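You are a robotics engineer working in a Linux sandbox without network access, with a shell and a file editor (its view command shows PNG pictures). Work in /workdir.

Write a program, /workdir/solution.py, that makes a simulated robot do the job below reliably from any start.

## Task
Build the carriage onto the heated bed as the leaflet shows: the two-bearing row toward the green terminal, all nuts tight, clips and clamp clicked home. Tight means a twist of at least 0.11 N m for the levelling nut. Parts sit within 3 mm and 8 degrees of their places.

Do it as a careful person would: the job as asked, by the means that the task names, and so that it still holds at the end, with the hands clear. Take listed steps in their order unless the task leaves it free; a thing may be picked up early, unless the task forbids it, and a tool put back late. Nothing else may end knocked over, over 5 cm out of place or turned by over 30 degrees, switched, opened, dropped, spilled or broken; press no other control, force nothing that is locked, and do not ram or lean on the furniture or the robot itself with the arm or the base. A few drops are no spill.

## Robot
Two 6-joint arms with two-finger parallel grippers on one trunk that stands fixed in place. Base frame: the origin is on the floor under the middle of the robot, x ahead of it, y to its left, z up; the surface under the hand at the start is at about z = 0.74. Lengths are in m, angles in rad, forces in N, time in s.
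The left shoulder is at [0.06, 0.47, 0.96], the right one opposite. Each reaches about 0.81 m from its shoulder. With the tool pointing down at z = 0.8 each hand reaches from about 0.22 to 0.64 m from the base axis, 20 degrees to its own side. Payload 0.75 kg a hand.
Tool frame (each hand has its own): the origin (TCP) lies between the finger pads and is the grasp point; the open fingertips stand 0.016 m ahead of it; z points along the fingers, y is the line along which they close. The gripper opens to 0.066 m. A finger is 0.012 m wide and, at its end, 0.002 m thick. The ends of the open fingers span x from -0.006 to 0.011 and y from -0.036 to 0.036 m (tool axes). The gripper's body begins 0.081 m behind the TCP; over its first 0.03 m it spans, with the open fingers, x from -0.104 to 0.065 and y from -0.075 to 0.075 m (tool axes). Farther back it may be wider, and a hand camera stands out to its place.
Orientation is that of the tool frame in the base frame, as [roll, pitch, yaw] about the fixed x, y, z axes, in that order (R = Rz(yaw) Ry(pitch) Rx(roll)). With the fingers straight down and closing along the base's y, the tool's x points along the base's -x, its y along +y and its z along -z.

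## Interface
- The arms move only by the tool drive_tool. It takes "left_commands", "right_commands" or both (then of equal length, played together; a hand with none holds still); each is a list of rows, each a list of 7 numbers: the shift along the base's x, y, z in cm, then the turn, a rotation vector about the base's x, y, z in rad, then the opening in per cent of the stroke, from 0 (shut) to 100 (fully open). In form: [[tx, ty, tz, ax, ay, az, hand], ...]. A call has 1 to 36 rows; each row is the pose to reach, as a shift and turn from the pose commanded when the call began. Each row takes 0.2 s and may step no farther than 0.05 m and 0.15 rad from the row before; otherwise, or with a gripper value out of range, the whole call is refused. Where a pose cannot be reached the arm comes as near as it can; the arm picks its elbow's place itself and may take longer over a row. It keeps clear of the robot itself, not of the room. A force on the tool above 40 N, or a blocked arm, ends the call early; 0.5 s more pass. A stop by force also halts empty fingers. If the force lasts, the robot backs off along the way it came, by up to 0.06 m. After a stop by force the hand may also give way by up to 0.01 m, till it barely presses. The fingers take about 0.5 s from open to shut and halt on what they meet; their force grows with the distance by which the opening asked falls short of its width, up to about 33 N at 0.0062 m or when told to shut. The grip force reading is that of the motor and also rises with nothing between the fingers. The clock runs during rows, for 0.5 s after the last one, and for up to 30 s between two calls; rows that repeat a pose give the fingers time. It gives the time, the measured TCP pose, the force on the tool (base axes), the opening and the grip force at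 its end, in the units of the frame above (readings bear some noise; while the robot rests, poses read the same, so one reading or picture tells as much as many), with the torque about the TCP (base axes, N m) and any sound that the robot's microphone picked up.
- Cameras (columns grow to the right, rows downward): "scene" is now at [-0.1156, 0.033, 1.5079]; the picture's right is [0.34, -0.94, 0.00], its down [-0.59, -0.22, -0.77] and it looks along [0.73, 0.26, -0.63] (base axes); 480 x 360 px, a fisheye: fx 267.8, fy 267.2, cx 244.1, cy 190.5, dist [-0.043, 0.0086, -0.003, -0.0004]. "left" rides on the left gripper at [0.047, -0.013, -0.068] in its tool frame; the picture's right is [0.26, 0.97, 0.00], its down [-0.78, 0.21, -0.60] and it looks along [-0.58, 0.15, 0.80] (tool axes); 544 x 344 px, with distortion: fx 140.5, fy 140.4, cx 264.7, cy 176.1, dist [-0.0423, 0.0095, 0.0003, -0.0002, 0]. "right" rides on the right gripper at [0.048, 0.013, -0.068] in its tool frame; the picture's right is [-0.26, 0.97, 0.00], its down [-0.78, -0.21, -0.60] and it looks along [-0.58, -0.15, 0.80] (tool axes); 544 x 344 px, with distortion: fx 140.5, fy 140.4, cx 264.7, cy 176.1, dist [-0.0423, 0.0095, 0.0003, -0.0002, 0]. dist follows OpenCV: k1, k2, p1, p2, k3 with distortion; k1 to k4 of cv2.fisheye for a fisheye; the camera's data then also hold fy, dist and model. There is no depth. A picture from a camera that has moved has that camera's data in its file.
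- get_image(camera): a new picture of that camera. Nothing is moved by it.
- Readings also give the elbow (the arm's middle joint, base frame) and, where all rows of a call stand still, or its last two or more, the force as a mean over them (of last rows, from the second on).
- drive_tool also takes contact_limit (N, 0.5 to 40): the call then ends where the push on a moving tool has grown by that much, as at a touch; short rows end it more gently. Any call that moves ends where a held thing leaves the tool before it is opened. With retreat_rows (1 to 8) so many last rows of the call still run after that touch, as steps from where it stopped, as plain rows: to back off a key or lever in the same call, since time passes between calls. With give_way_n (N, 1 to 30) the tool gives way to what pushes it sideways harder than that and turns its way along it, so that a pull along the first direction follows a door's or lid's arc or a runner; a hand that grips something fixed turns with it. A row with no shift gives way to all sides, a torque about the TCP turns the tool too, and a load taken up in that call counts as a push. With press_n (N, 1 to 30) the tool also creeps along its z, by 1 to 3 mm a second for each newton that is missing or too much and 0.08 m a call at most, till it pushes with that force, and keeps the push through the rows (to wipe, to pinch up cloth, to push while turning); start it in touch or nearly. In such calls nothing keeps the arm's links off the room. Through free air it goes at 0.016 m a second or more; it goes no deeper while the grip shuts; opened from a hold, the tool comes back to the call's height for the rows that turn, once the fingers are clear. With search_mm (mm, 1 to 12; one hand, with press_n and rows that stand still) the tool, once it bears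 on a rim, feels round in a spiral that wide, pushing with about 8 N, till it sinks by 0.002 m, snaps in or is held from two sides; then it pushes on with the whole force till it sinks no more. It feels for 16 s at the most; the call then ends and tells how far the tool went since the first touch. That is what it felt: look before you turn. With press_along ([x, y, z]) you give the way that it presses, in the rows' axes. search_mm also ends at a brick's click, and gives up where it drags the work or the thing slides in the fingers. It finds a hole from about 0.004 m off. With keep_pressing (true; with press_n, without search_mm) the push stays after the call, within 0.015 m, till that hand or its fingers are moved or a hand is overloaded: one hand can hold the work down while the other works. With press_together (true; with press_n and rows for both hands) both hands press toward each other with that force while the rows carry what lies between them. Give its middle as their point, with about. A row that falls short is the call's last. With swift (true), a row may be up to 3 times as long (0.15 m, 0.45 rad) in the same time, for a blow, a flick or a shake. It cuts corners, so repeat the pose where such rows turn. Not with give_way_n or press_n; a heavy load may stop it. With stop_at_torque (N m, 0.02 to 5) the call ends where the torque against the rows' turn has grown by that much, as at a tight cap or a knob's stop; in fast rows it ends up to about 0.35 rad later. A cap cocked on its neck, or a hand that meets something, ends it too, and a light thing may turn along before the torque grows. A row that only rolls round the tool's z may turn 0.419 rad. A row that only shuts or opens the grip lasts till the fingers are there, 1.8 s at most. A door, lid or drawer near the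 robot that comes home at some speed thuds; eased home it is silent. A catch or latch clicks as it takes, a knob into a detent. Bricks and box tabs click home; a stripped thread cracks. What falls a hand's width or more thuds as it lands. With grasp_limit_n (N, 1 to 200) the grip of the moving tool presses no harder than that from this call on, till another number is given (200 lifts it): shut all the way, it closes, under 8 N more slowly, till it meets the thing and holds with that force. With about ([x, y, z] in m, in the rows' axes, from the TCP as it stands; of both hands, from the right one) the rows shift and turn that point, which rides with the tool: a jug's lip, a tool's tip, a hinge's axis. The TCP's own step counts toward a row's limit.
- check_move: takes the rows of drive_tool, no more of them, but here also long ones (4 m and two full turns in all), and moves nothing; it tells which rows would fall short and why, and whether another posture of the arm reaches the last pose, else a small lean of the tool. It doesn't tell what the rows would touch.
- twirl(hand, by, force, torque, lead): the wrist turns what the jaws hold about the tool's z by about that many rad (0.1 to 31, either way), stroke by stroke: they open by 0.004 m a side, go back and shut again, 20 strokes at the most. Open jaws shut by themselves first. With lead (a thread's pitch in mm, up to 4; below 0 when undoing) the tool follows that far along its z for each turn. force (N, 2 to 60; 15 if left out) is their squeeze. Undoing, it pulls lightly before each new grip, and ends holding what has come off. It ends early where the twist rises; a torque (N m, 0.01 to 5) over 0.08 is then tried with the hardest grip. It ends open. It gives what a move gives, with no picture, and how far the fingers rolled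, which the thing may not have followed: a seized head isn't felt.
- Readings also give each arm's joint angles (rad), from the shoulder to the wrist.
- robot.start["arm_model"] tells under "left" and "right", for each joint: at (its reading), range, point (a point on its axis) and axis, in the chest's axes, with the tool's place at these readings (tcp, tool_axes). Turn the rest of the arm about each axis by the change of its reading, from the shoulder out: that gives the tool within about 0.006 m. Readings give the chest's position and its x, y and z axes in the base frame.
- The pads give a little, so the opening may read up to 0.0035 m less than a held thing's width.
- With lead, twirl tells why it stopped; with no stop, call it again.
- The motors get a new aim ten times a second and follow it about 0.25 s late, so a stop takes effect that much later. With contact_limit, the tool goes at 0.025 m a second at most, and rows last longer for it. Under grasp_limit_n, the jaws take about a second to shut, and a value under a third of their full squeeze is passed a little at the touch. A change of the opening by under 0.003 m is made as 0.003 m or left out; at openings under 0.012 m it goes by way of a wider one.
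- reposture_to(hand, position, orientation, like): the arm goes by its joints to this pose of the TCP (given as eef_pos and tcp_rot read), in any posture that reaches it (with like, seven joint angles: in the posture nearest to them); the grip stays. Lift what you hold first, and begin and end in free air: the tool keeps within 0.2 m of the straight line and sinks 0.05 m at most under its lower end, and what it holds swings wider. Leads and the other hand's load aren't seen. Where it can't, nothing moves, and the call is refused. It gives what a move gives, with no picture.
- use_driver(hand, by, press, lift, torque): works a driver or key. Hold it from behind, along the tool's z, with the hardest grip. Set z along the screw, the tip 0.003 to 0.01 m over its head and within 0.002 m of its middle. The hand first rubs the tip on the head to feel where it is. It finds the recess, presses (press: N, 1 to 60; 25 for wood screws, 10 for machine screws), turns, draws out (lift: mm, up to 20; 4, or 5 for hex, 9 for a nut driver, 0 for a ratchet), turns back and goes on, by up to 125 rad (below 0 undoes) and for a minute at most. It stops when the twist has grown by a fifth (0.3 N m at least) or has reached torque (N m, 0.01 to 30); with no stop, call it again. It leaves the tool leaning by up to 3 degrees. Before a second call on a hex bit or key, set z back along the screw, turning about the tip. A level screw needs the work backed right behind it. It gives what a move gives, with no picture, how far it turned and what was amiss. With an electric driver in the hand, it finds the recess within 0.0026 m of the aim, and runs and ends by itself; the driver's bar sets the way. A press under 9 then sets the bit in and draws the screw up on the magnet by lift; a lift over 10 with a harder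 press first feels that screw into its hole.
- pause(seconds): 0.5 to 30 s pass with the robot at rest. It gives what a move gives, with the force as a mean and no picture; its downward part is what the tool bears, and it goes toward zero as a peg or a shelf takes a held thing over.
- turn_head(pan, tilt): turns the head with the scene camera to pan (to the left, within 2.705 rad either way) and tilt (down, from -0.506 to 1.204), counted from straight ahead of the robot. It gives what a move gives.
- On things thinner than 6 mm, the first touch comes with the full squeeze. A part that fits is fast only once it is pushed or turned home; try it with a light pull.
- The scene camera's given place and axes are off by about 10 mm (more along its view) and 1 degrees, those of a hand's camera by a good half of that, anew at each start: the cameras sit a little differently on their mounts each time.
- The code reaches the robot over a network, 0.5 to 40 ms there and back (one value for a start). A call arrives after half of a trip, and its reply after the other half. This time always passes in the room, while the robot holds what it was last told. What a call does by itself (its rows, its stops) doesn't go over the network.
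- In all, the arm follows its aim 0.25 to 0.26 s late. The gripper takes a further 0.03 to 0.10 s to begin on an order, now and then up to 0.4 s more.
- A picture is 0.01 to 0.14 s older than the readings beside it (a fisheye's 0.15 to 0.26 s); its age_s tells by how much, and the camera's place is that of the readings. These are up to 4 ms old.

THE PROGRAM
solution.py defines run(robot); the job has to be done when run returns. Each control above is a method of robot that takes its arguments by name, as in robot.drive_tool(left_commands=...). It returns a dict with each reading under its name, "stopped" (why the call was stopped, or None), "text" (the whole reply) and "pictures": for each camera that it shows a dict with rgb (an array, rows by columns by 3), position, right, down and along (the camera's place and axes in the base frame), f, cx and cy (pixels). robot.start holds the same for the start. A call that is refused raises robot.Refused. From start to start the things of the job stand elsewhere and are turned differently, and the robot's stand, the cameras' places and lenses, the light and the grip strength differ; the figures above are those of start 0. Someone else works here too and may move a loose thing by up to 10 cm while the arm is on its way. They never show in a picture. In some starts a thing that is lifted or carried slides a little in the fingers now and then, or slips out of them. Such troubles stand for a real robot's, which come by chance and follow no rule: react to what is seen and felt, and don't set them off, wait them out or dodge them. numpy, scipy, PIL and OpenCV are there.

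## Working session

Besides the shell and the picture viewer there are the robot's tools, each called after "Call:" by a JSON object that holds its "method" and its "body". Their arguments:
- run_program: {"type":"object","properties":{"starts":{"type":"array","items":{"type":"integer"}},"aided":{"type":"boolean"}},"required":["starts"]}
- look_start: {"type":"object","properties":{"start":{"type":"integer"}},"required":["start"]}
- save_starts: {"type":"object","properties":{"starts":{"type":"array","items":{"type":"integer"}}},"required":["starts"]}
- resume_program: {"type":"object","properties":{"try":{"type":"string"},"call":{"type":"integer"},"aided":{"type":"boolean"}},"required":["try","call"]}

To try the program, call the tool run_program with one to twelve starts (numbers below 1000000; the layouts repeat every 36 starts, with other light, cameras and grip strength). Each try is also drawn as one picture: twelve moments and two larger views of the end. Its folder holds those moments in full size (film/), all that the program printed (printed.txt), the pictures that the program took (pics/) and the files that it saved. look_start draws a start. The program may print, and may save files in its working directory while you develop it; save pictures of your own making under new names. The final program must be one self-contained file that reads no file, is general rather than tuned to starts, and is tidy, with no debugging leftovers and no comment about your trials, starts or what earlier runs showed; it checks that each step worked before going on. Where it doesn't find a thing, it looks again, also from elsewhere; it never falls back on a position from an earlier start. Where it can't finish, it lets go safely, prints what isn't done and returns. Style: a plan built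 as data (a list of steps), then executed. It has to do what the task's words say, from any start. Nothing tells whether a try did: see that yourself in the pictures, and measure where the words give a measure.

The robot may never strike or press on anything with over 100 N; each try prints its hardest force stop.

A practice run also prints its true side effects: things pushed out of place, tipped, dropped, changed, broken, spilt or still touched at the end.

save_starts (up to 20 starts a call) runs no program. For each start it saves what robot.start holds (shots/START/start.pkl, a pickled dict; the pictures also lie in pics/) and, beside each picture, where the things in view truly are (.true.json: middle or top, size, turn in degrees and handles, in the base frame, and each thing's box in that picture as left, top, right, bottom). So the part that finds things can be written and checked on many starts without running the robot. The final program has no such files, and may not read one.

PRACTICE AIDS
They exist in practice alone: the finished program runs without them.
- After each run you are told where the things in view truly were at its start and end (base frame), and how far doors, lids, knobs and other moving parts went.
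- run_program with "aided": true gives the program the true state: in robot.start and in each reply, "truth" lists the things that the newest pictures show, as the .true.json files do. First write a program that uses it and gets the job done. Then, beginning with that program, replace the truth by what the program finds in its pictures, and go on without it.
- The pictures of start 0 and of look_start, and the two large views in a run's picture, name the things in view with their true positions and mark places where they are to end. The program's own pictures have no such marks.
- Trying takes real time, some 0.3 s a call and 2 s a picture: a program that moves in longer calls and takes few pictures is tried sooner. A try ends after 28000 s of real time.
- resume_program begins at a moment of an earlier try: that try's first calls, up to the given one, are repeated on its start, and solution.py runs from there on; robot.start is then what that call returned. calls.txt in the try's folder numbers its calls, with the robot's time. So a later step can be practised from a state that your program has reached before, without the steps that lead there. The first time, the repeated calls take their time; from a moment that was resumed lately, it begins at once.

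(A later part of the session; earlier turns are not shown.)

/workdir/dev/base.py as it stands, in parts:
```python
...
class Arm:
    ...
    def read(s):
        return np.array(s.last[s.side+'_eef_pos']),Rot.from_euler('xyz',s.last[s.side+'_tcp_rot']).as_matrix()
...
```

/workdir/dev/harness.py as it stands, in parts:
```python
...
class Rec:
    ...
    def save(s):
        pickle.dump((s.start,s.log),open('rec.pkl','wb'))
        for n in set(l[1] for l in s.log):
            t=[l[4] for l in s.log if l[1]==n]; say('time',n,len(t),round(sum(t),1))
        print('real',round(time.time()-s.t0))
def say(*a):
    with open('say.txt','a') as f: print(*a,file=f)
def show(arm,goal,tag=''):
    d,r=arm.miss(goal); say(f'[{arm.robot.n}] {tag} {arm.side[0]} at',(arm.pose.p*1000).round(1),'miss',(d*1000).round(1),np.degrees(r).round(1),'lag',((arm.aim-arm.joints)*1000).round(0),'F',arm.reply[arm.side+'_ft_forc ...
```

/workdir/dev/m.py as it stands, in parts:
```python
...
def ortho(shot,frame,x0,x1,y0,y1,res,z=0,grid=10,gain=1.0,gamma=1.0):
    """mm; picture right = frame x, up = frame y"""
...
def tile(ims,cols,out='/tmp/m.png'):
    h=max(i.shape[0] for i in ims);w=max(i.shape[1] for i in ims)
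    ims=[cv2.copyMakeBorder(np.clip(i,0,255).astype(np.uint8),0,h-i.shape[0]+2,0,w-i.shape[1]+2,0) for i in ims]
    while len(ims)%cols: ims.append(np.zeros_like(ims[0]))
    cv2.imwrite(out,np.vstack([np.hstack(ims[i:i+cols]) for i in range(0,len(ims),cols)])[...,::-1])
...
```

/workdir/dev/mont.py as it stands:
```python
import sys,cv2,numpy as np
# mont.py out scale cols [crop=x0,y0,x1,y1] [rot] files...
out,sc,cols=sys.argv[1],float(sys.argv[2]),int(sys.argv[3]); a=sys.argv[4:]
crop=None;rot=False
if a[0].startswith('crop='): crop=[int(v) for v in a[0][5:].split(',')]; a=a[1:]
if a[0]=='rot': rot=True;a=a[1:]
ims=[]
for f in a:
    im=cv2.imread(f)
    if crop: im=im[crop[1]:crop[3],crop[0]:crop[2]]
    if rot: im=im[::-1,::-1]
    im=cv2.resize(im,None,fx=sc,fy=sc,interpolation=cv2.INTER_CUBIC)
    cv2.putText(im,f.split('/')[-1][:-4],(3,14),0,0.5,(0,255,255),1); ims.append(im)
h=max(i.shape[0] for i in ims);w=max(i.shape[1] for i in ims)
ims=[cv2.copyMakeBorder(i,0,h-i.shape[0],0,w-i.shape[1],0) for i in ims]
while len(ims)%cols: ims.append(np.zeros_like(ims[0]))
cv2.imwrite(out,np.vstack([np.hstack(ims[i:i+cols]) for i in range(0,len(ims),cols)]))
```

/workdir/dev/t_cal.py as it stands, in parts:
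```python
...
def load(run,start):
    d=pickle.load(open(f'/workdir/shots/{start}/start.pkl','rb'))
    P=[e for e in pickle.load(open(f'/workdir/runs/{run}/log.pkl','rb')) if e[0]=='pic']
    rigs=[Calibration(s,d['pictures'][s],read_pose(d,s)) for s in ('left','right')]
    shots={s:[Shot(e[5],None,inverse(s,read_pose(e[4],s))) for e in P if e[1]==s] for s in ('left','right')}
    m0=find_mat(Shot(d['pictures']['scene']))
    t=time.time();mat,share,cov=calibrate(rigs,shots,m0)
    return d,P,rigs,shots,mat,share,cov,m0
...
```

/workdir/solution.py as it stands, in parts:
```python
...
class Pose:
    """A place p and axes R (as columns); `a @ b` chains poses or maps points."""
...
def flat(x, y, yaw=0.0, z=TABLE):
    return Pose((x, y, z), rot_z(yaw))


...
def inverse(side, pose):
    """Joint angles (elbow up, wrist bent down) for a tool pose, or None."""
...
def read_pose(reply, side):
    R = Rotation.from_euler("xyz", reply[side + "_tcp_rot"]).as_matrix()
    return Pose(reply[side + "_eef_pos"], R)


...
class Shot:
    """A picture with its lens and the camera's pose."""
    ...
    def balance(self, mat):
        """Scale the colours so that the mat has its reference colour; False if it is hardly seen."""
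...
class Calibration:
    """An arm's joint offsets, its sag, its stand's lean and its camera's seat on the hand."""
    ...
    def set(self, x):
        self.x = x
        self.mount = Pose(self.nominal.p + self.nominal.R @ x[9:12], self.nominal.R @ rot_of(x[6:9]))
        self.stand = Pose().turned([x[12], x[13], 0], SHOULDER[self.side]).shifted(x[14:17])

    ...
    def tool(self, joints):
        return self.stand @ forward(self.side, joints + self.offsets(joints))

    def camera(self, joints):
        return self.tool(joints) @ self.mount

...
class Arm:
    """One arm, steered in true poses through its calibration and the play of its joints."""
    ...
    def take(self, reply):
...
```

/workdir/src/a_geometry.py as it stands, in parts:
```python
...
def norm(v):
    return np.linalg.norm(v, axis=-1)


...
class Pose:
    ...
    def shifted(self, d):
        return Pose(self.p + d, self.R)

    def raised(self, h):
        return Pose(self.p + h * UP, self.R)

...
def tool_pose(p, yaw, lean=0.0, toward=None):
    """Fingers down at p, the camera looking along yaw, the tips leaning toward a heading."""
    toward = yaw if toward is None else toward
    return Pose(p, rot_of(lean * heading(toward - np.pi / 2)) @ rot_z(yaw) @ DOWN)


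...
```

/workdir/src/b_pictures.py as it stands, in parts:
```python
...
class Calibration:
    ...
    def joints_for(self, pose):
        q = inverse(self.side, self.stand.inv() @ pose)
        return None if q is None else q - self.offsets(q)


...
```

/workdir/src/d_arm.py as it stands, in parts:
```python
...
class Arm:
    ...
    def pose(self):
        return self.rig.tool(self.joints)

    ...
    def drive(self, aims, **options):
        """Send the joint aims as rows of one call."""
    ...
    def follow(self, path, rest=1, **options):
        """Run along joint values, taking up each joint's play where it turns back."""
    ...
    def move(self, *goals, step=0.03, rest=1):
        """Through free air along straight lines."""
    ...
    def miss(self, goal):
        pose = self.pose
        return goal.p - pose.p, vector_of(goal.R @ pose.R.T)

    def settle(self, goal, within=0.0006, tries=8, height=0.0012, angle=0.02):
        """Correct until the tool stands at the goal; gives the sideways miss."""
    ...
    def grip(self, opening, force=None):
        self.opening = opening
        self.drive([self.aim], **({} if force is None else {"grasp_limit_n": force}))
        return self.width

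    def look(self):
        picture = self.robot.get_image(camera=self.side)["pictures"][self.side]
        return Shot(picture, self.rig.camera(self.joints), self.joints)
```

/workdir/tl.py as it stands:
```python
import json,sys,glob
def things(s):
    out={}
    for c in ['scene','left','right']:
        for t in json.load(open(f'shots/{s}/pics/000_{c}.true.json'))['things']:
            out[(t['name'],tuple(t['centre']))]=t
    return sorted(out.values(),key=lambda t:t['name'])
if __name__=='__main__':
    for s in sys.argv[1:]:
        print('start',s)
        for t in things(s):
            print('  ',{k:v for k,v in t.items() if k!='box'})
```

View /tmp/m.png

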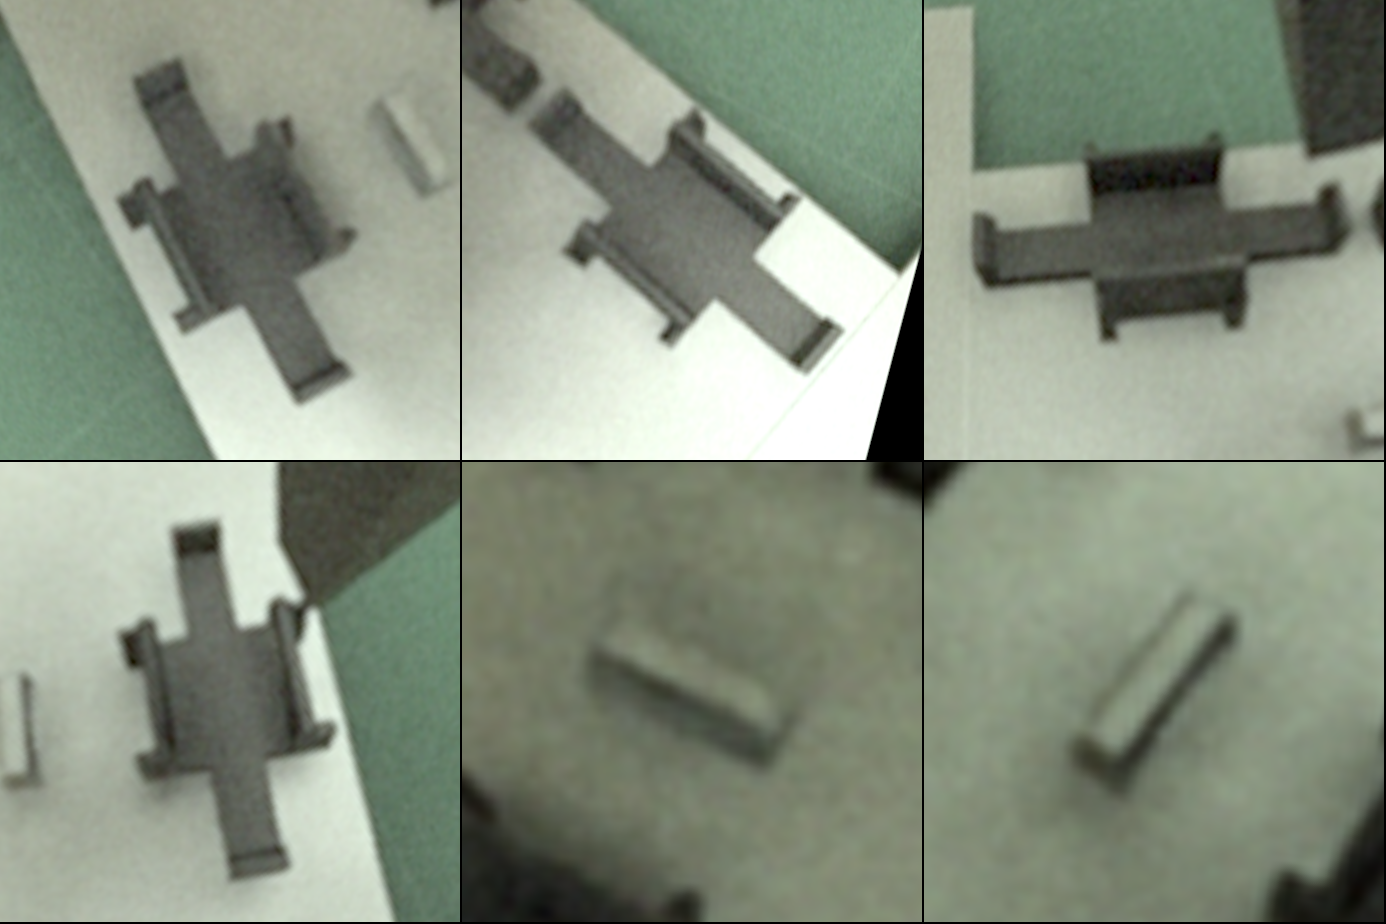

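```bash
cd /workdir && cat > build.py <<'EOF'
import sys,glob,base64
# build.py [experiment.py [checkpoint.pkl]]
parts=[open(f).read().strip('\n') for f in sorted(glob.glob('/workdir/src/*.py'))]
if len(sys.argv)>1:
    parts.append(open('/workdir/dev/harness.py').read())
    parts.append('CK=%r'%(base64.b64encode(open(sys.argv[2],'rb').read()) if len(sys.argv)>2 else None))
    parts.append(open(sys.argv[1]).read())
open('/workdir/solution.py','w').write('\n\n\n'.join(parts)+'\n')
compile(open('/workdir/solution.py').read(),'solution.py','exec')
EOF
cat >> dev/harness.py <<'EOF'
import base64
def restore(robot):
    n,st,extra=pickle.loads(base64.b64decode(CK)); robot.n=n; arms={}
    for s,d in st.items():
        a=Arm.__new__(Arm); a.__dict__.update({k:v for k,v in d.items() if k not in('x','nom')}); a.robot=robot
        a.rig=Calibration.__new__(Calibration); a.rig.side=s; a.rig.nominal=Pose(*d['nom']); a.rig.set(d['x']); a.take(robot.start); arms[s]=a
    return arms,extra
def checkpoint(robot,arms,name,**extra):
    st={s:{k:v for k,v in a.__dict__.items() if k not in('robot','rig','reply')}|{'x':a.rig.x,'nom':(a.rig.nominal.p,a.rig.nominal.R)} for s,a in arms.items()}
    pickle.dump((robot.n,st,extra),open(f'ck_{name}.pkl','wb'));print('checkpoint',name,robot.n)
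def true(robot,name):
    return [(t['centre'],t['yaw'],t['tilt']) for t in robot.truth if name in t['name']]
EOF
cat >> dev/m.py <<'EOF'
def from_run(run,ck):
    """calibrated shots of a recorded run: {call: Shot}"""
    n,st,extra=pickle.load(open(ck if '/' in ck else f'/workdir/runs/{run}/{ck}','rb'))
    rigs={}
    for s,d in st.items():
        r=Calibration.__new__(Calibration);r.side=s;r.nominal=Pose(*d['nom']);r.set(d['x']);rigs[s]=r
    start,log=pickle.load(open(f'/workdir/runs/{run}/rec.pkl','rb'))
    last=start;S={};mat=flat(*extra['mat']) if 'mat' in extra else None
    for n,name,kw,r,t in log:
        if 'left_eef_pos' in r: last=r
        if name=='get_image' and kw['camera']!='scene':
            s=kw['camera'];q=inverse(s,read_pose(last,s));sh=Shot(r['pictures'][s],rigs[s].camera(q),q);sh.side=s;sh.tool=rigs[s].tool(q);sh.truth=r.get('truth');sh.width=last[s+'_width']
            if mat: sh.balance(mat)
            S[n]=sh
    return S,rigs,mat,log
EOF
cd dev && cat ../runs/008_start7/calls.txt | sed -n 48,56p | cut -c1-150; python3 -c "
from m import *
S,rigs,mat,log=from_run('008_start7','ck_cal.pkl')
print([(n,s.side,s.tool.p.round(2)) for n,s in S.items()])
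F=flat(0.495,0.035,np.radians(-94),0)
tile([ortho(S[i],F,-100,100,-100,100,0.33,z,gamma=0.7) for i,z in ((34,744),(34,780),(44,744),(44,780))],2)
"
```

```text
48 69.6 s get_image
49 74.2 s drive_tool
50 75.7 s drive_tool
51 75.7 s get_image
52 78.4 s drive_tool
53 85.0 s drive_tool
54 85.7 s drive_tool
55 86.4 s drive_tool
56 87.1 s drive_tool
[(6, 'right', array([ 0.37, -0.21,  0.85])), (8, 'right', array([ 0.37, -0.2 ,  0.86])), (10, 'right', array([ 0.38, -0.06,  0.86])), (12, 'right', array([ 0.38, -0.06,  0.86])), (14, 'right', array([ 0.4 , -0.16,  0.87])), (16, 'right', array([ 0.38, -0.16,  0.86])), (18, 'right', array([ 0.5 , -0.02,  0.86])), (20, 'right', array([ 0.5 , -0.01,  0.86])), (22, 'right', array([ 0.56, -0.07,  0.86])), (24, 'right', array([ 0.45, -0.2 ,  0.87])), (27, 'right', array([ 0.39, -0.2 ,  0.86])), (30, 'left', array([0.37, 0.21, 0.85])), (32, 'left', array([0.38, 0.2 , 0.86])), (34, 'left', array([0.38, 0.05, 0.85])), (36, 'left', array([0.38, 0.05, 0.86])), (38, 'left', array([0.4 , 0.16, 0.86])), (40, 'left', array([0.39, 0.15, 0.85])), (42, 'left', array([0.5 , 0.  , 0.86])), (44, 'left', array([ 0.49, -0.  ,  0.86])), (46, 'left', array([0.56, 0.06, 0.86])), (48, 'left', array([0.45, 0.2 , 0.86])), (51, 'left', array([0.4 , 0.2 , 0.86]))]
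```

View /tmp/m.png

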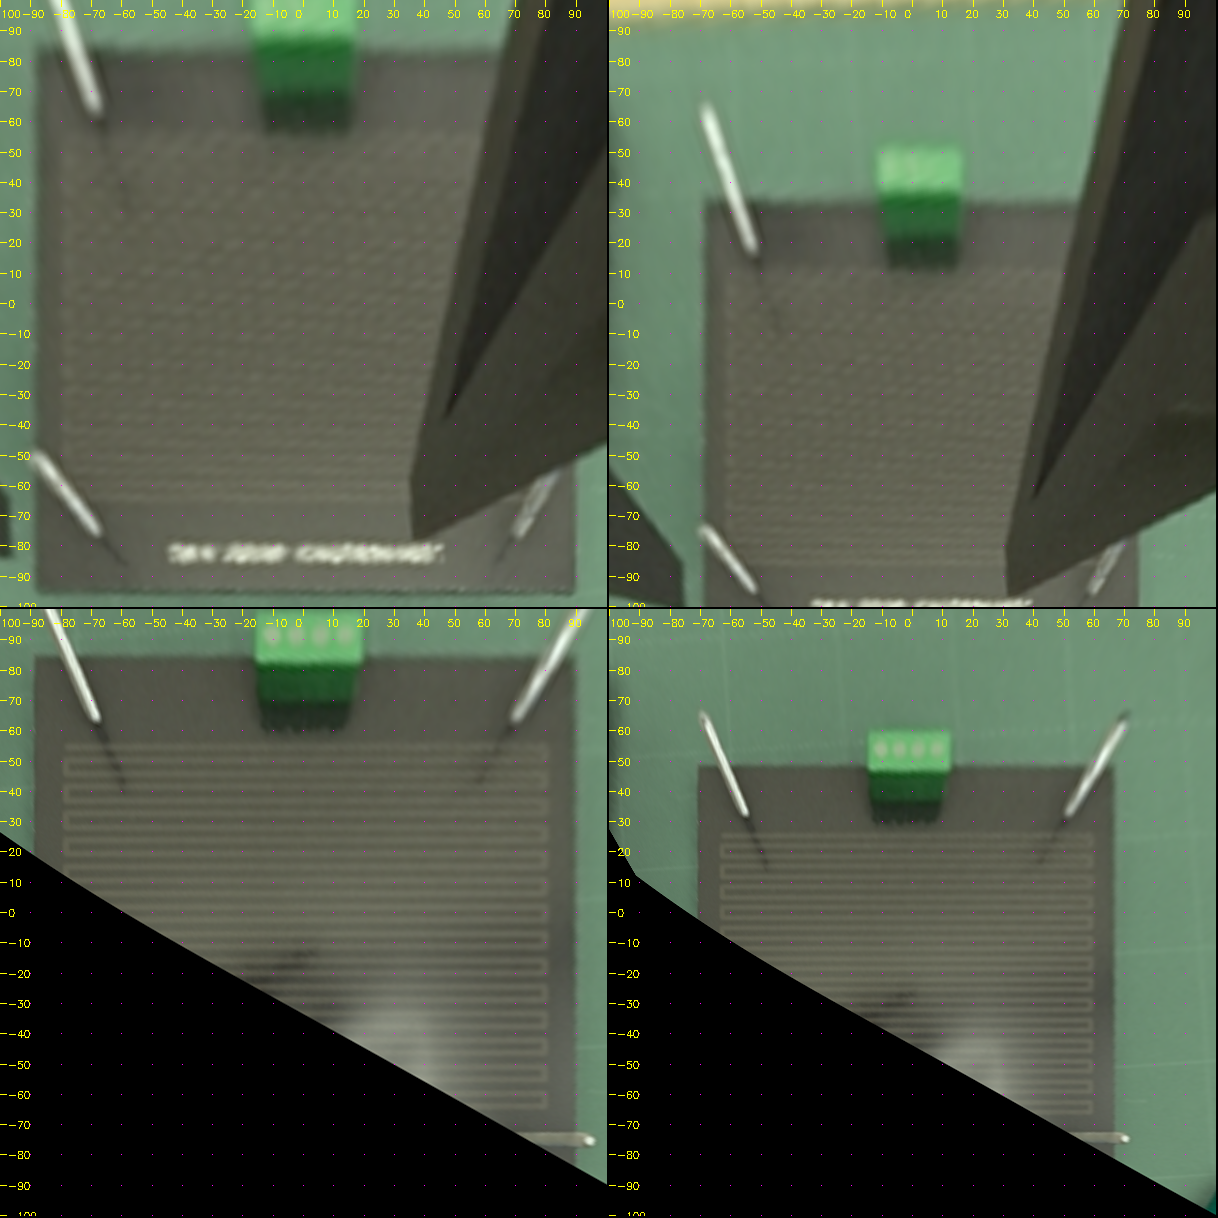

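```bash
cd /workdir && cat > dev/e5.py <<'EOF'
def run(robot):
    robot=Rec(robot)
    try:
        arms,ex=restore(robot);L=arms['left']
        bed=flat(0.495,0.035,np.radians(-94),0)@flat(0.001,-0.005,0,0)
        s=bed@[-0.07,-0.07,0.765]
        g=tool_pose(s,0.0)
        L.move(g.raised(0.07));L.settle(g.raised(0.05),0.001,3);L.look()
        L.move(g.raised(0.008));L.settle(g,0.001,3);show(L,g,'at screw');L.look()
        L.grip(0.0);show(L,g,'gripped');L.look();say(true(robot,'bed'))
        for k in range(1,7):
            h=g.shifted([0.005*k,0,0]);L.follow([L.rig.joints_for(h)],rest=0) if 0 else L.drive([L.aim+L.rig.joints_for(h)-L.rig.joints_for(g.shifted([0.005*(k-1),0,0]))])
            show(L,h,'pull')
            if norm(L.miss(h)[0])>0.02: break
        L.look();say(true(robot,'bed'))
        L.grip(0.066);L.move(L.pose.raised(0.08));L.look();say(true(robot,'bed'))
    finally: robot.save()
EOF
python3 build.py dev/e5.py runs/008_start7/ck_cal.pkl
```

```text
(no output)
```

Call:
{"method": "resume_program", "body": {"try": "008_start7", "call": 52, "aided": true}}

```text
start 7: the program ran to its end; ended at 95 s after 20 calls; force stops 0; side effects: none; picture: runs/009_start7/film.png
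truly, at the start (base frame, m): heated bed middle [0.495, 0.035, 0.76], turned -94.0 degrees; carriage plate middle [0.561, 0.244, 0.762], turned -98.0 degrees; silicone spacer middle [0.388, 0.313, 0.749], turned -128.0 degrees; silicone spacer middle [0.318, 0.138, 0.749], turned 21.0 degrees; silicone spacer middle [0.301, 0.31, 0.749], turned 38.0 degrees; silicone spacer middle [0.341, 0.082, 0.749], turned -81.0 degrees; linear bearing middle [0.386, -0.221, 0.752], turned 174.0 degrees; linear bearing middle [0.426, -0.225, 0.752], turned 174.0 degrees; linear bearing middle [0.466, -0.229, 0.752], turned 174.0 degrees; levelling nut middle [0.34, 0.013, 0.748], turned -51.0 degrees; levelling nut middle [0.725, -0.262, 0.748], turned -75.0 degrees; levelling nut middle [0.624, -0.155, 0.748], turned -1.0 degrees; levelling nut middle [0.53, -0.191, 0.748], turned -147.0 degrees; bearing clip middle [0.406, 0.269, 0.747], turned -79.0 degrees; bearing clip middle [0.378, -0.103, 0.747], turned -34.0 degrees; bearing clip middle [0.323, -0.066, 0.747], turned -104.0 degrees
truly, at the end (base frame, m): heated bed middle [0.507, 0.026, 0.76], turned -98.0 degrees; carriage plate middle [0.561, 0.244, 0.762], turned -98.0 degrees; silicone spacer middle [0.388, 0.313, 0.749], turned -128.0 degrees; silicone spacer middle [0.301, 0.31, 0.749], turned 38.0 degrees; silicone spacer middle [0.341, 0.082, 0.749], turned -81.0 degrees; linear bearing middle [0.386, -0.221, 0.752], turned 174.0 degrees; linear bearing middle [0.426, -0.225, 0.752], turned 174.0 degrees; levelling nut middle [0.34, 0.013, 0.748], turned -51.0 degrees; levelling nut middle [0.725, -0.262, 0.748], turned -75.0 degrees; levelling nut middle [0.624, -0.155, 0.748], turned -1.0 degrees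; levelling nut middle [0.53, -0.191, 0.748], turned -147.0 degrees; bearing clip middle [0.406, 0.269, 0.747], turned -79.0 degrees; bearing clip middle [0.378, -0.103, 0.747], turned -34.0 degrees; bearing clip middle [0.323, -0.066, 0.747], turned -104.0 degrees; belt clamp middle [0.358, 0.211, 0.746], turned 63.0 degrees; green terminal block middle [0.355, -0.385, 0.75], turned -82.0 degrees
real 27
```

```bash
cd /workdir && cat runs/009_start7/say.txt; ls runs/009_start7/pics; python3 dev/mont.py /tmp/m.png 1.3 2 rot $(ls runs/009_start7/pics/*left.png | tail -5 | head -4)
```

```text
[59] at screw l at [424.2 109.1 764.6] miss [ 0.8 -0.   0.4] [0.3 0.2 0.4] lag [  2.  26. -29.   4.  20.  -7.] F [1.0, -1.6, 0.8] w 0.066  
[61] gripped l at [423.9 109.7 763.3] miss [ 1.1 -0.6  1.7] [0.1 0.2 0.2] lag [  2.  24. -31.   2.  22.  -2.] F [-1.0, 1.4, 3.7] w 0.0031  
[([0.495, 0.035, 0.76], -94.0, 0)]
[63] pull l at [424.  109.7 763.2] miss [ 6.  -0.6  1.8] [-0.1 -0.2  0.2] lag [  8.  30. -43.   4.  20.   3.] F [-9.9, 8.3, 6.3] w 0.0031  
[64] pull l at [424.9 109.1 763.4] miss [10.1 -0.1  1.6] [-0.5 -0.6  0.2] lag [ 14.  33. -48.   5.  13.   8.] F [-12.1, 9.7, 8.1] w 0.0031  
[65] pull l at [428.4 108.2 763.4] miss [11.6  0.9  1.6] [-0.5 -0.6  0.2] lag [ 17.  35. -51.   5.  15.  10.] F [-13.5, 9.6, 8.3] w 0.0031  
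[66] pull l at [433.2 107.  763.2] miss [11.8  2.1  1.8] [-0.2 -0.5  0.3] lag [ 19.  35. -53.   6.  21.   9.] F [-12.7, 8.5, 6.8] w 0.0029  
[67] pull l at [437.9 106.2 763.2] miss [12.1  2.9  1.8] [-0.2 -0.6  0.4] lag [ 19.  34. -51.   8.  18.   9.] F [-12.8, 8.4, 5.7] w 0.0029  
[68] pull l at [442.  105.4 763.1] miss [13.   3.7  1.9] [-0.2 -0.6  0.5] lag [ 21.  35. -52.   8.  19.   9.] F [-13.0, 8.8, 8.0] w 0.0029  
[([0.507, 0.026, 0.76], -98.0, 0)]
[([0.507, 0.026, 0.76], -98.0, 0)]
time drive_tool 15 21.0
time get_image 5 6.4
071_left.json
071_left.png
074_left.json
074_left.png
077_left.json
077_left.png
084_left.json
084_left.png
088_left.json
088_left.png
```

View /tmp/m.png

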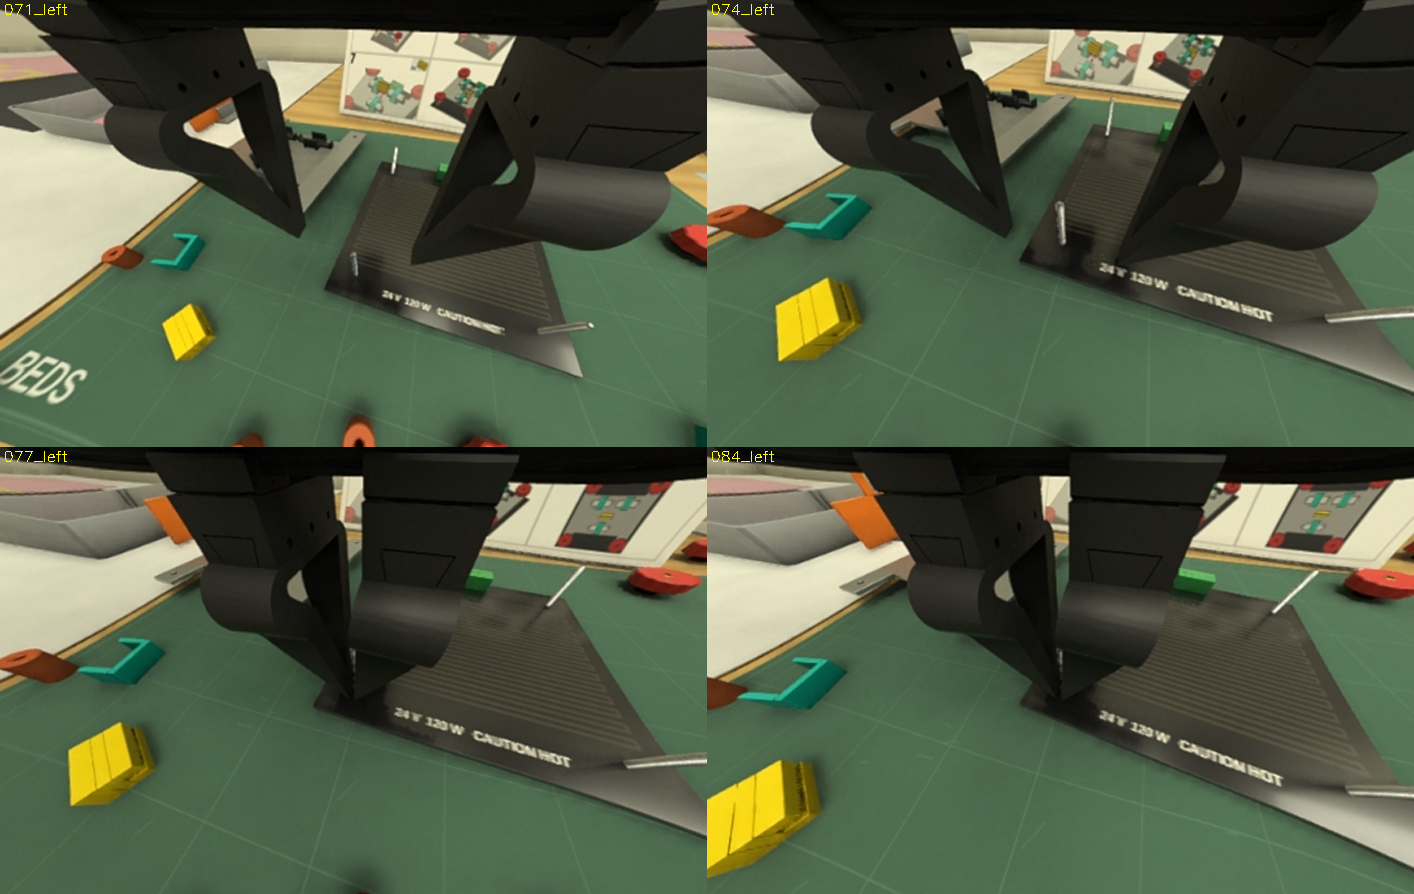

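```bash
cd /workdir && cat > dev/e6.py <<'EOF'
def run(robot):
    robot=Rec(robot)
    try:
        arms,ex=restore(robot);L=arms['left'];R=arms['right']
        bed=flat(0.495,0.035,np.radians(-94),0)@flat(0.001,-0.005,0,0)
        s=bed@[-0.07,-0.07,0.765]
        g=tool_pose(s,0.0)
        L.move(g.raised(0.07));L.settle(g.raised(0.05),0.001,3)
        L.move(g.raised(0.008));L.settle(g,0.001,3)
        L.grip(0.0)
        h=g.shifted([0.03,-0.075,0]);h=tool_pose(h.p,0,0.3,-0.7)
        L.move(tool_pose(g.p+[0.01,-0.03,0],0),step=0.01);show(L,h,'pull')
        L.move(tool_pose(g.p+[0.015,-0.07,0],0,0.1,-0.7),step=0.01);show(L,h,'pull')
        L.grip(0.066);L.move(L.pose.raised(0.08));L.look();say(true(robot,'bed'))
        L.move(tool_pose((0.45,0.2,0.9),0))
        # joint identification
        rng=np.random.default_rng(0)
        def st(tag): say(tag,((L.aim-q0)*1000).round(1),((L.joints-q0)*1000).round(1))
        q0=L.aim.copy();st('start')
        for j,amp in ((1,0.004),(2,0.003),(0,0.002),(4,0.003)):
            for d in [1]*3+[-1]*11+[1]*10:
                a=L.aim.copy();a[j]+=d*amp;L.drive([a]);st('j%d'%j)
        for k in range(6): L.take(robot.pause(seconds=0.5 if k<4 else 3));st('pause')
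    finally: robot.save()
EOF
python3 build.py dev/e6.py runs/008_start7/ck_cal.pkl
```

```text
(no output)
```

Call:
{"method": "resume_program", "body": {"try": "008_start7", "call": 52}}

```text
start 7: the program crashed; ended at 93 s after 12 calls; force stops 0; side effects: none; picture: runs/010_start7/film.png
truly, at the start (base frame, m): heated bed middle [0.495, 0.035, 0.76], turned -94.0 degrees; carriage plate middle [0.561, 0.244, 0.762], turned -98.0 degrees; silicone spacer middle [0.388, 0.313, 0.749], turned -128.0 degrees; silicone spacer middle [0.318, 0.138, 0.749], turned 21.0 degrees; silicone spacer middle [0.301, 0.31, 0.749], turned 38.0 degrees; silicone spacer middle [0.341, 0.082, 0.749], turned -81.0 degrees; linear bearing middle [0.386, -0.221, 0.752], turned 174.0 degrees; linear bearing middle [0.426, -0.225, 0.752], turned 174.0 degrees; linear bearing middle [0.466, -0.229, 0.752], turned 174.0 degrees; levelling nut middle [0.34, 0.013, 0.748], turned -51.0 degrees; levelling nut middle [0.725, -0.262, 0.748], turned -75.0 degrees; levelling nut middle [0.624, -0.155, 0.748], turned -1.0 degrees; levelling nut middle [0.53, -0.191, 0.748], turned -147.0 degrees; bearing clip middle [0.406, 0.269, 0.747], turned -79.0 degrees; bearing clip middle [0.378, -0.103, 0.747], turned -34.0 degrees; bearing clip middle [0.323, -0.066, 0.747], turned -104.0 degrees
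truly, at the end (base frame, m): heated bed middle [0.522, -0.028, 0.76], turned -90.0 degrees; carriage plate middle [0.561, 0.244, 0.762], turned -98.0 degrees; silicone spacer middle [0.388, 0.313, 0.749], turned -128.0 degrees; silicone spacer middle [0.318, 0.138, 0.749], turned 21.0 degrees; silicone spacer middle [0.341, 0.082, 0.749], turned -81.0 degrees; linear bearing middle [0.386, -0.221, 0.752], turned 174.0 degrees; linear bearing middle [0.426, -0.225, 0.752], turned 174.0 degrees; linear bearing middle [0.466, -0.229, 0.752], turned 174.0 degrees; levelling nut middle [0.34, 0.013, 0.748], turned -51.0 degrees; levelling nut middle [0.725, -0.262, 0.748], turned -75.0 degrees; levelling nut middle [0.624, -0.155, 0.748], turned -1.0 degrees; levelling nut middle [0.53, -0.191, 0.748], turned -147.0 degrees; bearing clip middle [0.406, 0.269, 0.747], turned -79.0 degrees; bearing clip middle [0.378, -0.103, 0.747], turned -34.0 degrees; bearing clip middle [0.323, -0.066, 0.747], turned -104.0 degrees; belt clamp middle [0.358, 0.211, 0.746], turned 63.0 degrees
real 18
Traceback (most recent call last):
  File "solution.py", line 579, in run
    L.grip(0.066);L.move(L.pose.raised(0.08));L.look();say(true(robot,'bed'))
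                                                           ~~~~^^^^^^^^^^^^^
  File "solution.py", line 559, in true
    return [(t['centre'],t['yaw'],t['tilt']) for t in robot.truth if name in t['name']]
                                                      ^^^^^^^^^^^
TypeError: 'NoneType' object is not iterable
```

```bash
cd /workdir && cat > dev/lay2.py <<'EOF'
import sys;sys.path.insert(0,'/workdir')
import os;os.chdir('/workdir')
from tl import things
import numpy as np,cv2
col={'heated bed':(60,60,60),'carriage plate':(190,190,190),'silicone spacer':(0,120,255),'levelling nut':(0,0,220),'linear bearing':(255,255,255),'bearing clip':(180,180,0),'belt clamp':(0,230,230)}
K=330
def px(x,y): return (int((0.43-y)*K),int((0.78-x)*K))
ims=[];cnt=[]
for s in range(36):
    im=np.full((int(0.56*K),int(0.86*K),3),(70,110,70),np.uint8);n=0
    T=things(s)
    for t in T:
        if t['name'] not in col: continue
        x,y,_=t['centre'];a=np.radians(t['yaw']);sx,sy=t['size'][:2]
        if t['name']=='linear bearing': sx,sy=0.015,0.045
        if t['name']=='bearing clip': sx,sy=0.027,0.027
        if t['name']=='belt clamp': sx,sy=0.025,0.025
        R=np.array([[np.cos(a),-np.sin(a)],[np.sin(a),np.cos(a)]])
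        c=np.array([[1,1],[1,-1],[-1,-1],[-1,1]])*[sx/2,sy/2]@R.T+[x,y]
        if t['name'] in('levelling nut','silicone spacer'): cv2.circle(im,px(x,y),int(sx/2*K+.5),col[t['name']],-1)
        else: cv2.fillPoly(im,[np.array([px(*p) for p in c])],col[t['name']])
        if t['name']=='heated bed': cv2.circle(im,px(*(R@[0,0.075]+[x,y])),4,(0,255,0),-1)
    cv2.rectangle(im,px(0.49,0.09),px(0.31,-0.09),(255,0,255),1)
    for sg in(1,-1): cv2.circle(im,px(0.06,sg*0.47),int(0.58*K),(0,0,0),1)
    cv2.putText(im,'%d (%d)'%(s,sum(t['name'] in col for t in T)),(3,13),0,0.45,(255,255,255));ims.append(cv2.copyMakeBorder(im,1,1,1,1,0))
cv2.imwrite('/tmp/m.png',np.vstack([np.hstack(ims[i:i+6]) for i in range(0,36,6)]))
EOF
python3 dev/lay2.py
```

```text
(no output)
```

View /tmp/m.png

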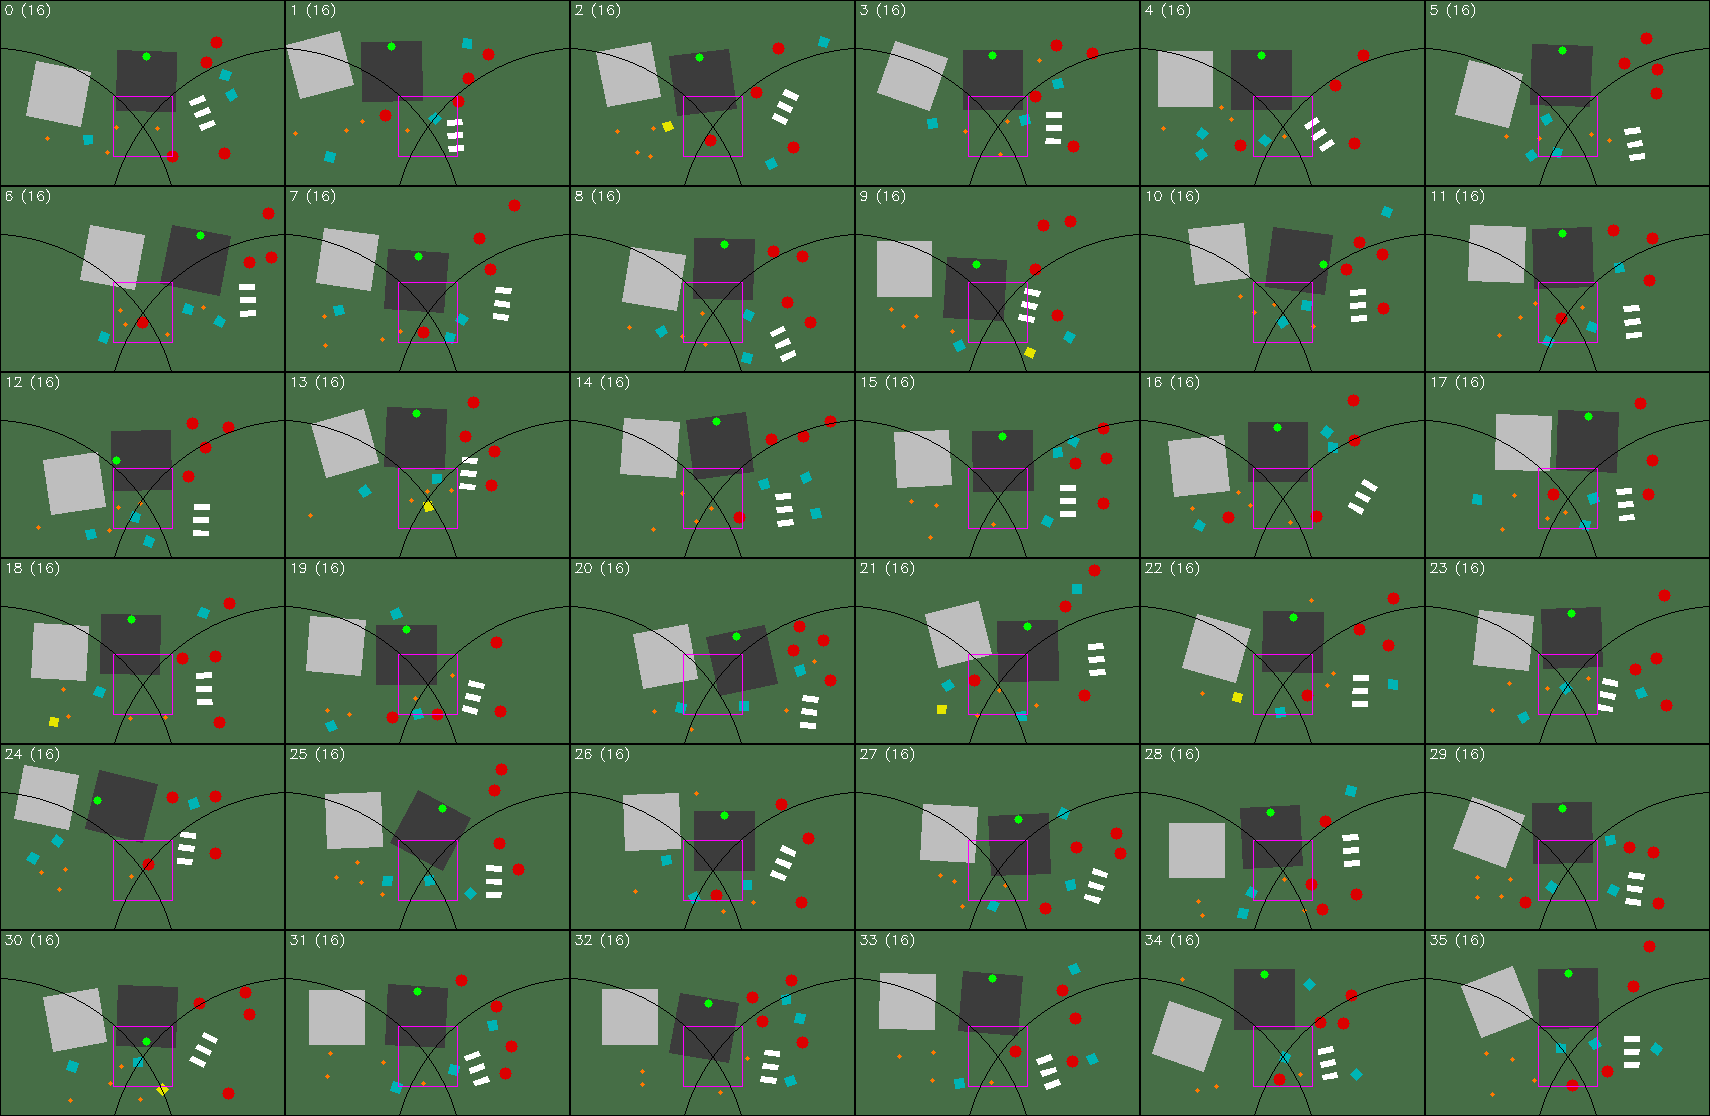

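```bash
cd /workdir && cat > dev/e6.py <<'EOF'
def run(robot):
    robot=Rec(robot);print('t0',time.time())
    try:
        L=Arm(robot,'left');R=Arm(robot,'right')
        L.move(tool_pose((0.45,0.12,0.88),0));L.settle(tool_pose((0.45,0.12,0.85),0),0.001,2)
        def st(tag): say(tag,((L.aim-q0)*1000).round(1),((L.joints-q0)*1000).round(1),((L.aim-L.joints)*1000).round(1))
        q0=L.aim.copy();st('start')
        for j,amp in ((1,0.005),(2,0.004),(0,0.003),(4,0.004)):
            for d in [1]*4+[-1]*10+[1]*8:
                a=L.aim.copy();a[j]+=d*amp;L.drive([a]);st('j%d'%j)
        for k in range(8): L.take(robot.pause(seconds=0.5 if k<5 else 2));st('pause')
    finally: robot.save();print('t1',time.time())
EOF
python3 build.py dev/e6.py
```

```text
(no output)
```

Call:
{"method": "run_program", "body": {"starts": [0,7]}}

```text
start 0: the program ran to its end; ended at 81 s after 99 calls; force stops 0; side effects: none; picture: runs/011_start0/film.png
truly, at the start (base frame, m): heated bed middle [0.537, -0.011, 0.76], turned -91.0 degrees; carriage plate middle [0.498, 0.256, 0.762], turned -101.0 degrees; silicone spacer middle [0.322, 0.106, 0.749], turned -26.0 degrees; silicone spacer middle [0.396, 0.081, 0.749], turned -180.0 degrees; silicone spacer middle [0.394, -0.044, 0.749], turned 157.0 degrees; silicone spacer middle [0.362, 0.29, 0.749], turned 53.0 degrees; linear bearing middle [0.404, -0.196, 0.752], turned -158.0 degrees; linear bearing middle [0.441, -0.181, 0.752], turned -158.0 degrees; linear bearing middle [0.478, -0.165, 0.752], turned -158.0 degrees; levelling nut middle [0.31, -0.091, 0.748], turned -40.0 degrees; levelling nut middle [0.318, -0.247, 0.748], turned 1.0 degrees; levelling nut middle [0.595, -0.193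, 0.748], turned 178.0 degrees; levelling nut middle [0.654, -0.222, 0.748], turned -15.0 degrees; bearing clip middle [0.359, 0.166, 0.747], turned 5.0 degrees; bearing clip middle [0.495, -0.269, 0.747], turned -59.0 degrees; bearing clip middle [0.555, -0.25, 0.747], turned -18.0 degrees
truly, at the end (base frame, m): heated bed middle [0.537, -0.011, 0.76], turned -91.0 degrees; carriage plate middle [0.498, 0.256, 0.762], turned -101.0 degrees; silicone spacer middle [0.322, 0.106, 0.749], turned -26.0 degrees; silicone spacer middle [0.396, 0.081, 0.749], turned -180.0 degrees; silicone spacer middle [0.394, -0.044, 0.749], turned 157.0 degrees; silicone spacer middle [0.362, 0.29, 0.749], turned 53.0 degrees; linear bearing middle [0.404, -0.196, 0.752], turned -158.0 degrees; linear bearing middle [0.441, -0.181, 0.752], turned -158.0 degrees; linear bearing middle [0.478, -0.165, 0.752], turned -158.0 degrees; levelling nut middle [0.31, -0.091, 0.748], turned -40.0 degrees; levelling nut middle [0.318, -0.247, 0.748], turned 1.0 degrees; levelling nut middle [0.595, -0.193, 0.748], turned 178.0 degrees; levelling nut middle [0.654, -0.222, 0.748], turned -15.0 degrees; bearing clip middle [0.359, 0.166, 0.747], turned 5.0 degrees; bearing clip middle [0.495, -0.269, 0.747], turned -59.0 degrees; bearing clip middle [0.555, -0.25, 0.747], turned -18.0 degrees
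t0 1798150120.587075
real 91
t1 1798150212.0099432

start 7: the program ran to its end; ended at 80 s after 99 calls; force stops 0; side effects: none; picture: runs/011_start7/film.png
truly, at the start (base frame, m): heated bed middle [0.495, 0.035, 0.76], turned -94.0 degrees; carriage plate middle [0.561, 0.244, 0.762], turned -98.0 degrees; silicone spacer middle [0.388, 0.313, 0.749], turned -128.0 degrees; silicone spacer middle [0.318, 0.138, 0.749], turned 21.0 degrees; silicone spacer middle [0.301, 0.31, 0.749], turned 38.0 degrees; silicone spacer middle [0.341, 0.082, 0.749], turned -81.0 degrees; linear bearing middle [0.386, -0.221, 0.752], turned 174.0 degrees; linear bearing middle [0.426, -0.225, 0.752], turned 174.0 degrees; linear bearing middle [0.466, -0.229, 0.752], turned 174.0 degrees; levelling nut middle [0.34, 0.013, 0.748], turned -51.0 degrees; levelling nut middle [0.725, -0.262, 0.748], turned -75.0 degrees; levelling nut middle [0.624, -0.155, 0.748], turned -1.0 degrees; levelling nut middle [0.53, -0.191, 0.748], turned -147.0 degrees; bearing clip middle [0.406, 0.269, 0.747], turned -79.0 degrees; bearing clip middle [0.378, -0.103, 0.747], turned -34.0 degrees; bearing clip middle [0.323, -0.066, 0.747], turned -104.0 degrees
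truly, at the end (base frame, m): heated bed middle [0.495, 0.035, 0.76], turned -94.0 degrees; carriage plate middle [0.561, 0.244, 0.762], turned -98.0 degrees; silicone spacer middle [0.388, 0.313, 0.749], turned -128.0 degrees; silicone spacer middle [0.318, 0.138, 0.749], turned 21.0 degrees; silicone spacer middle [0.301, 0.31, 0.749], turned 38.0 degrees; silicone spacer middle [0.341, 0.082, 0.749], turned -81.0 degrees; linear bearing middle [0.386, -0.221, 0.752], turned 174.0 degrees; linear bearing middle [0.426, -0.225, 0.752], turned 174.0 degrees; linear bearing middle [0.466, -0.229, 0.752], turned 174.0 degrees; levelling nut middle [0.34, 0.013, 0.748], turned -51.0 degrees; levelling nut middle [0.725, -0.262, 0.748], turned -75.0 degrees; levelling nut middle [0.624, -0.155, 0.748], turned -1.0 degrees; levelling nut middle [0.53, -0.191, 0.748], turned -147.0 degrees; bearing clip middle [0.406, 0.269, 0.747], turned -79.0 degrees; bearing clip middle [0.378, -0.103, 0.747], turned -34.0 degrees; bearing clip middle [0.323, -0.066, 0.747], turned -104.0 degrees
t0 1798150120.889219
real 90
t1 1798150210.882241
```

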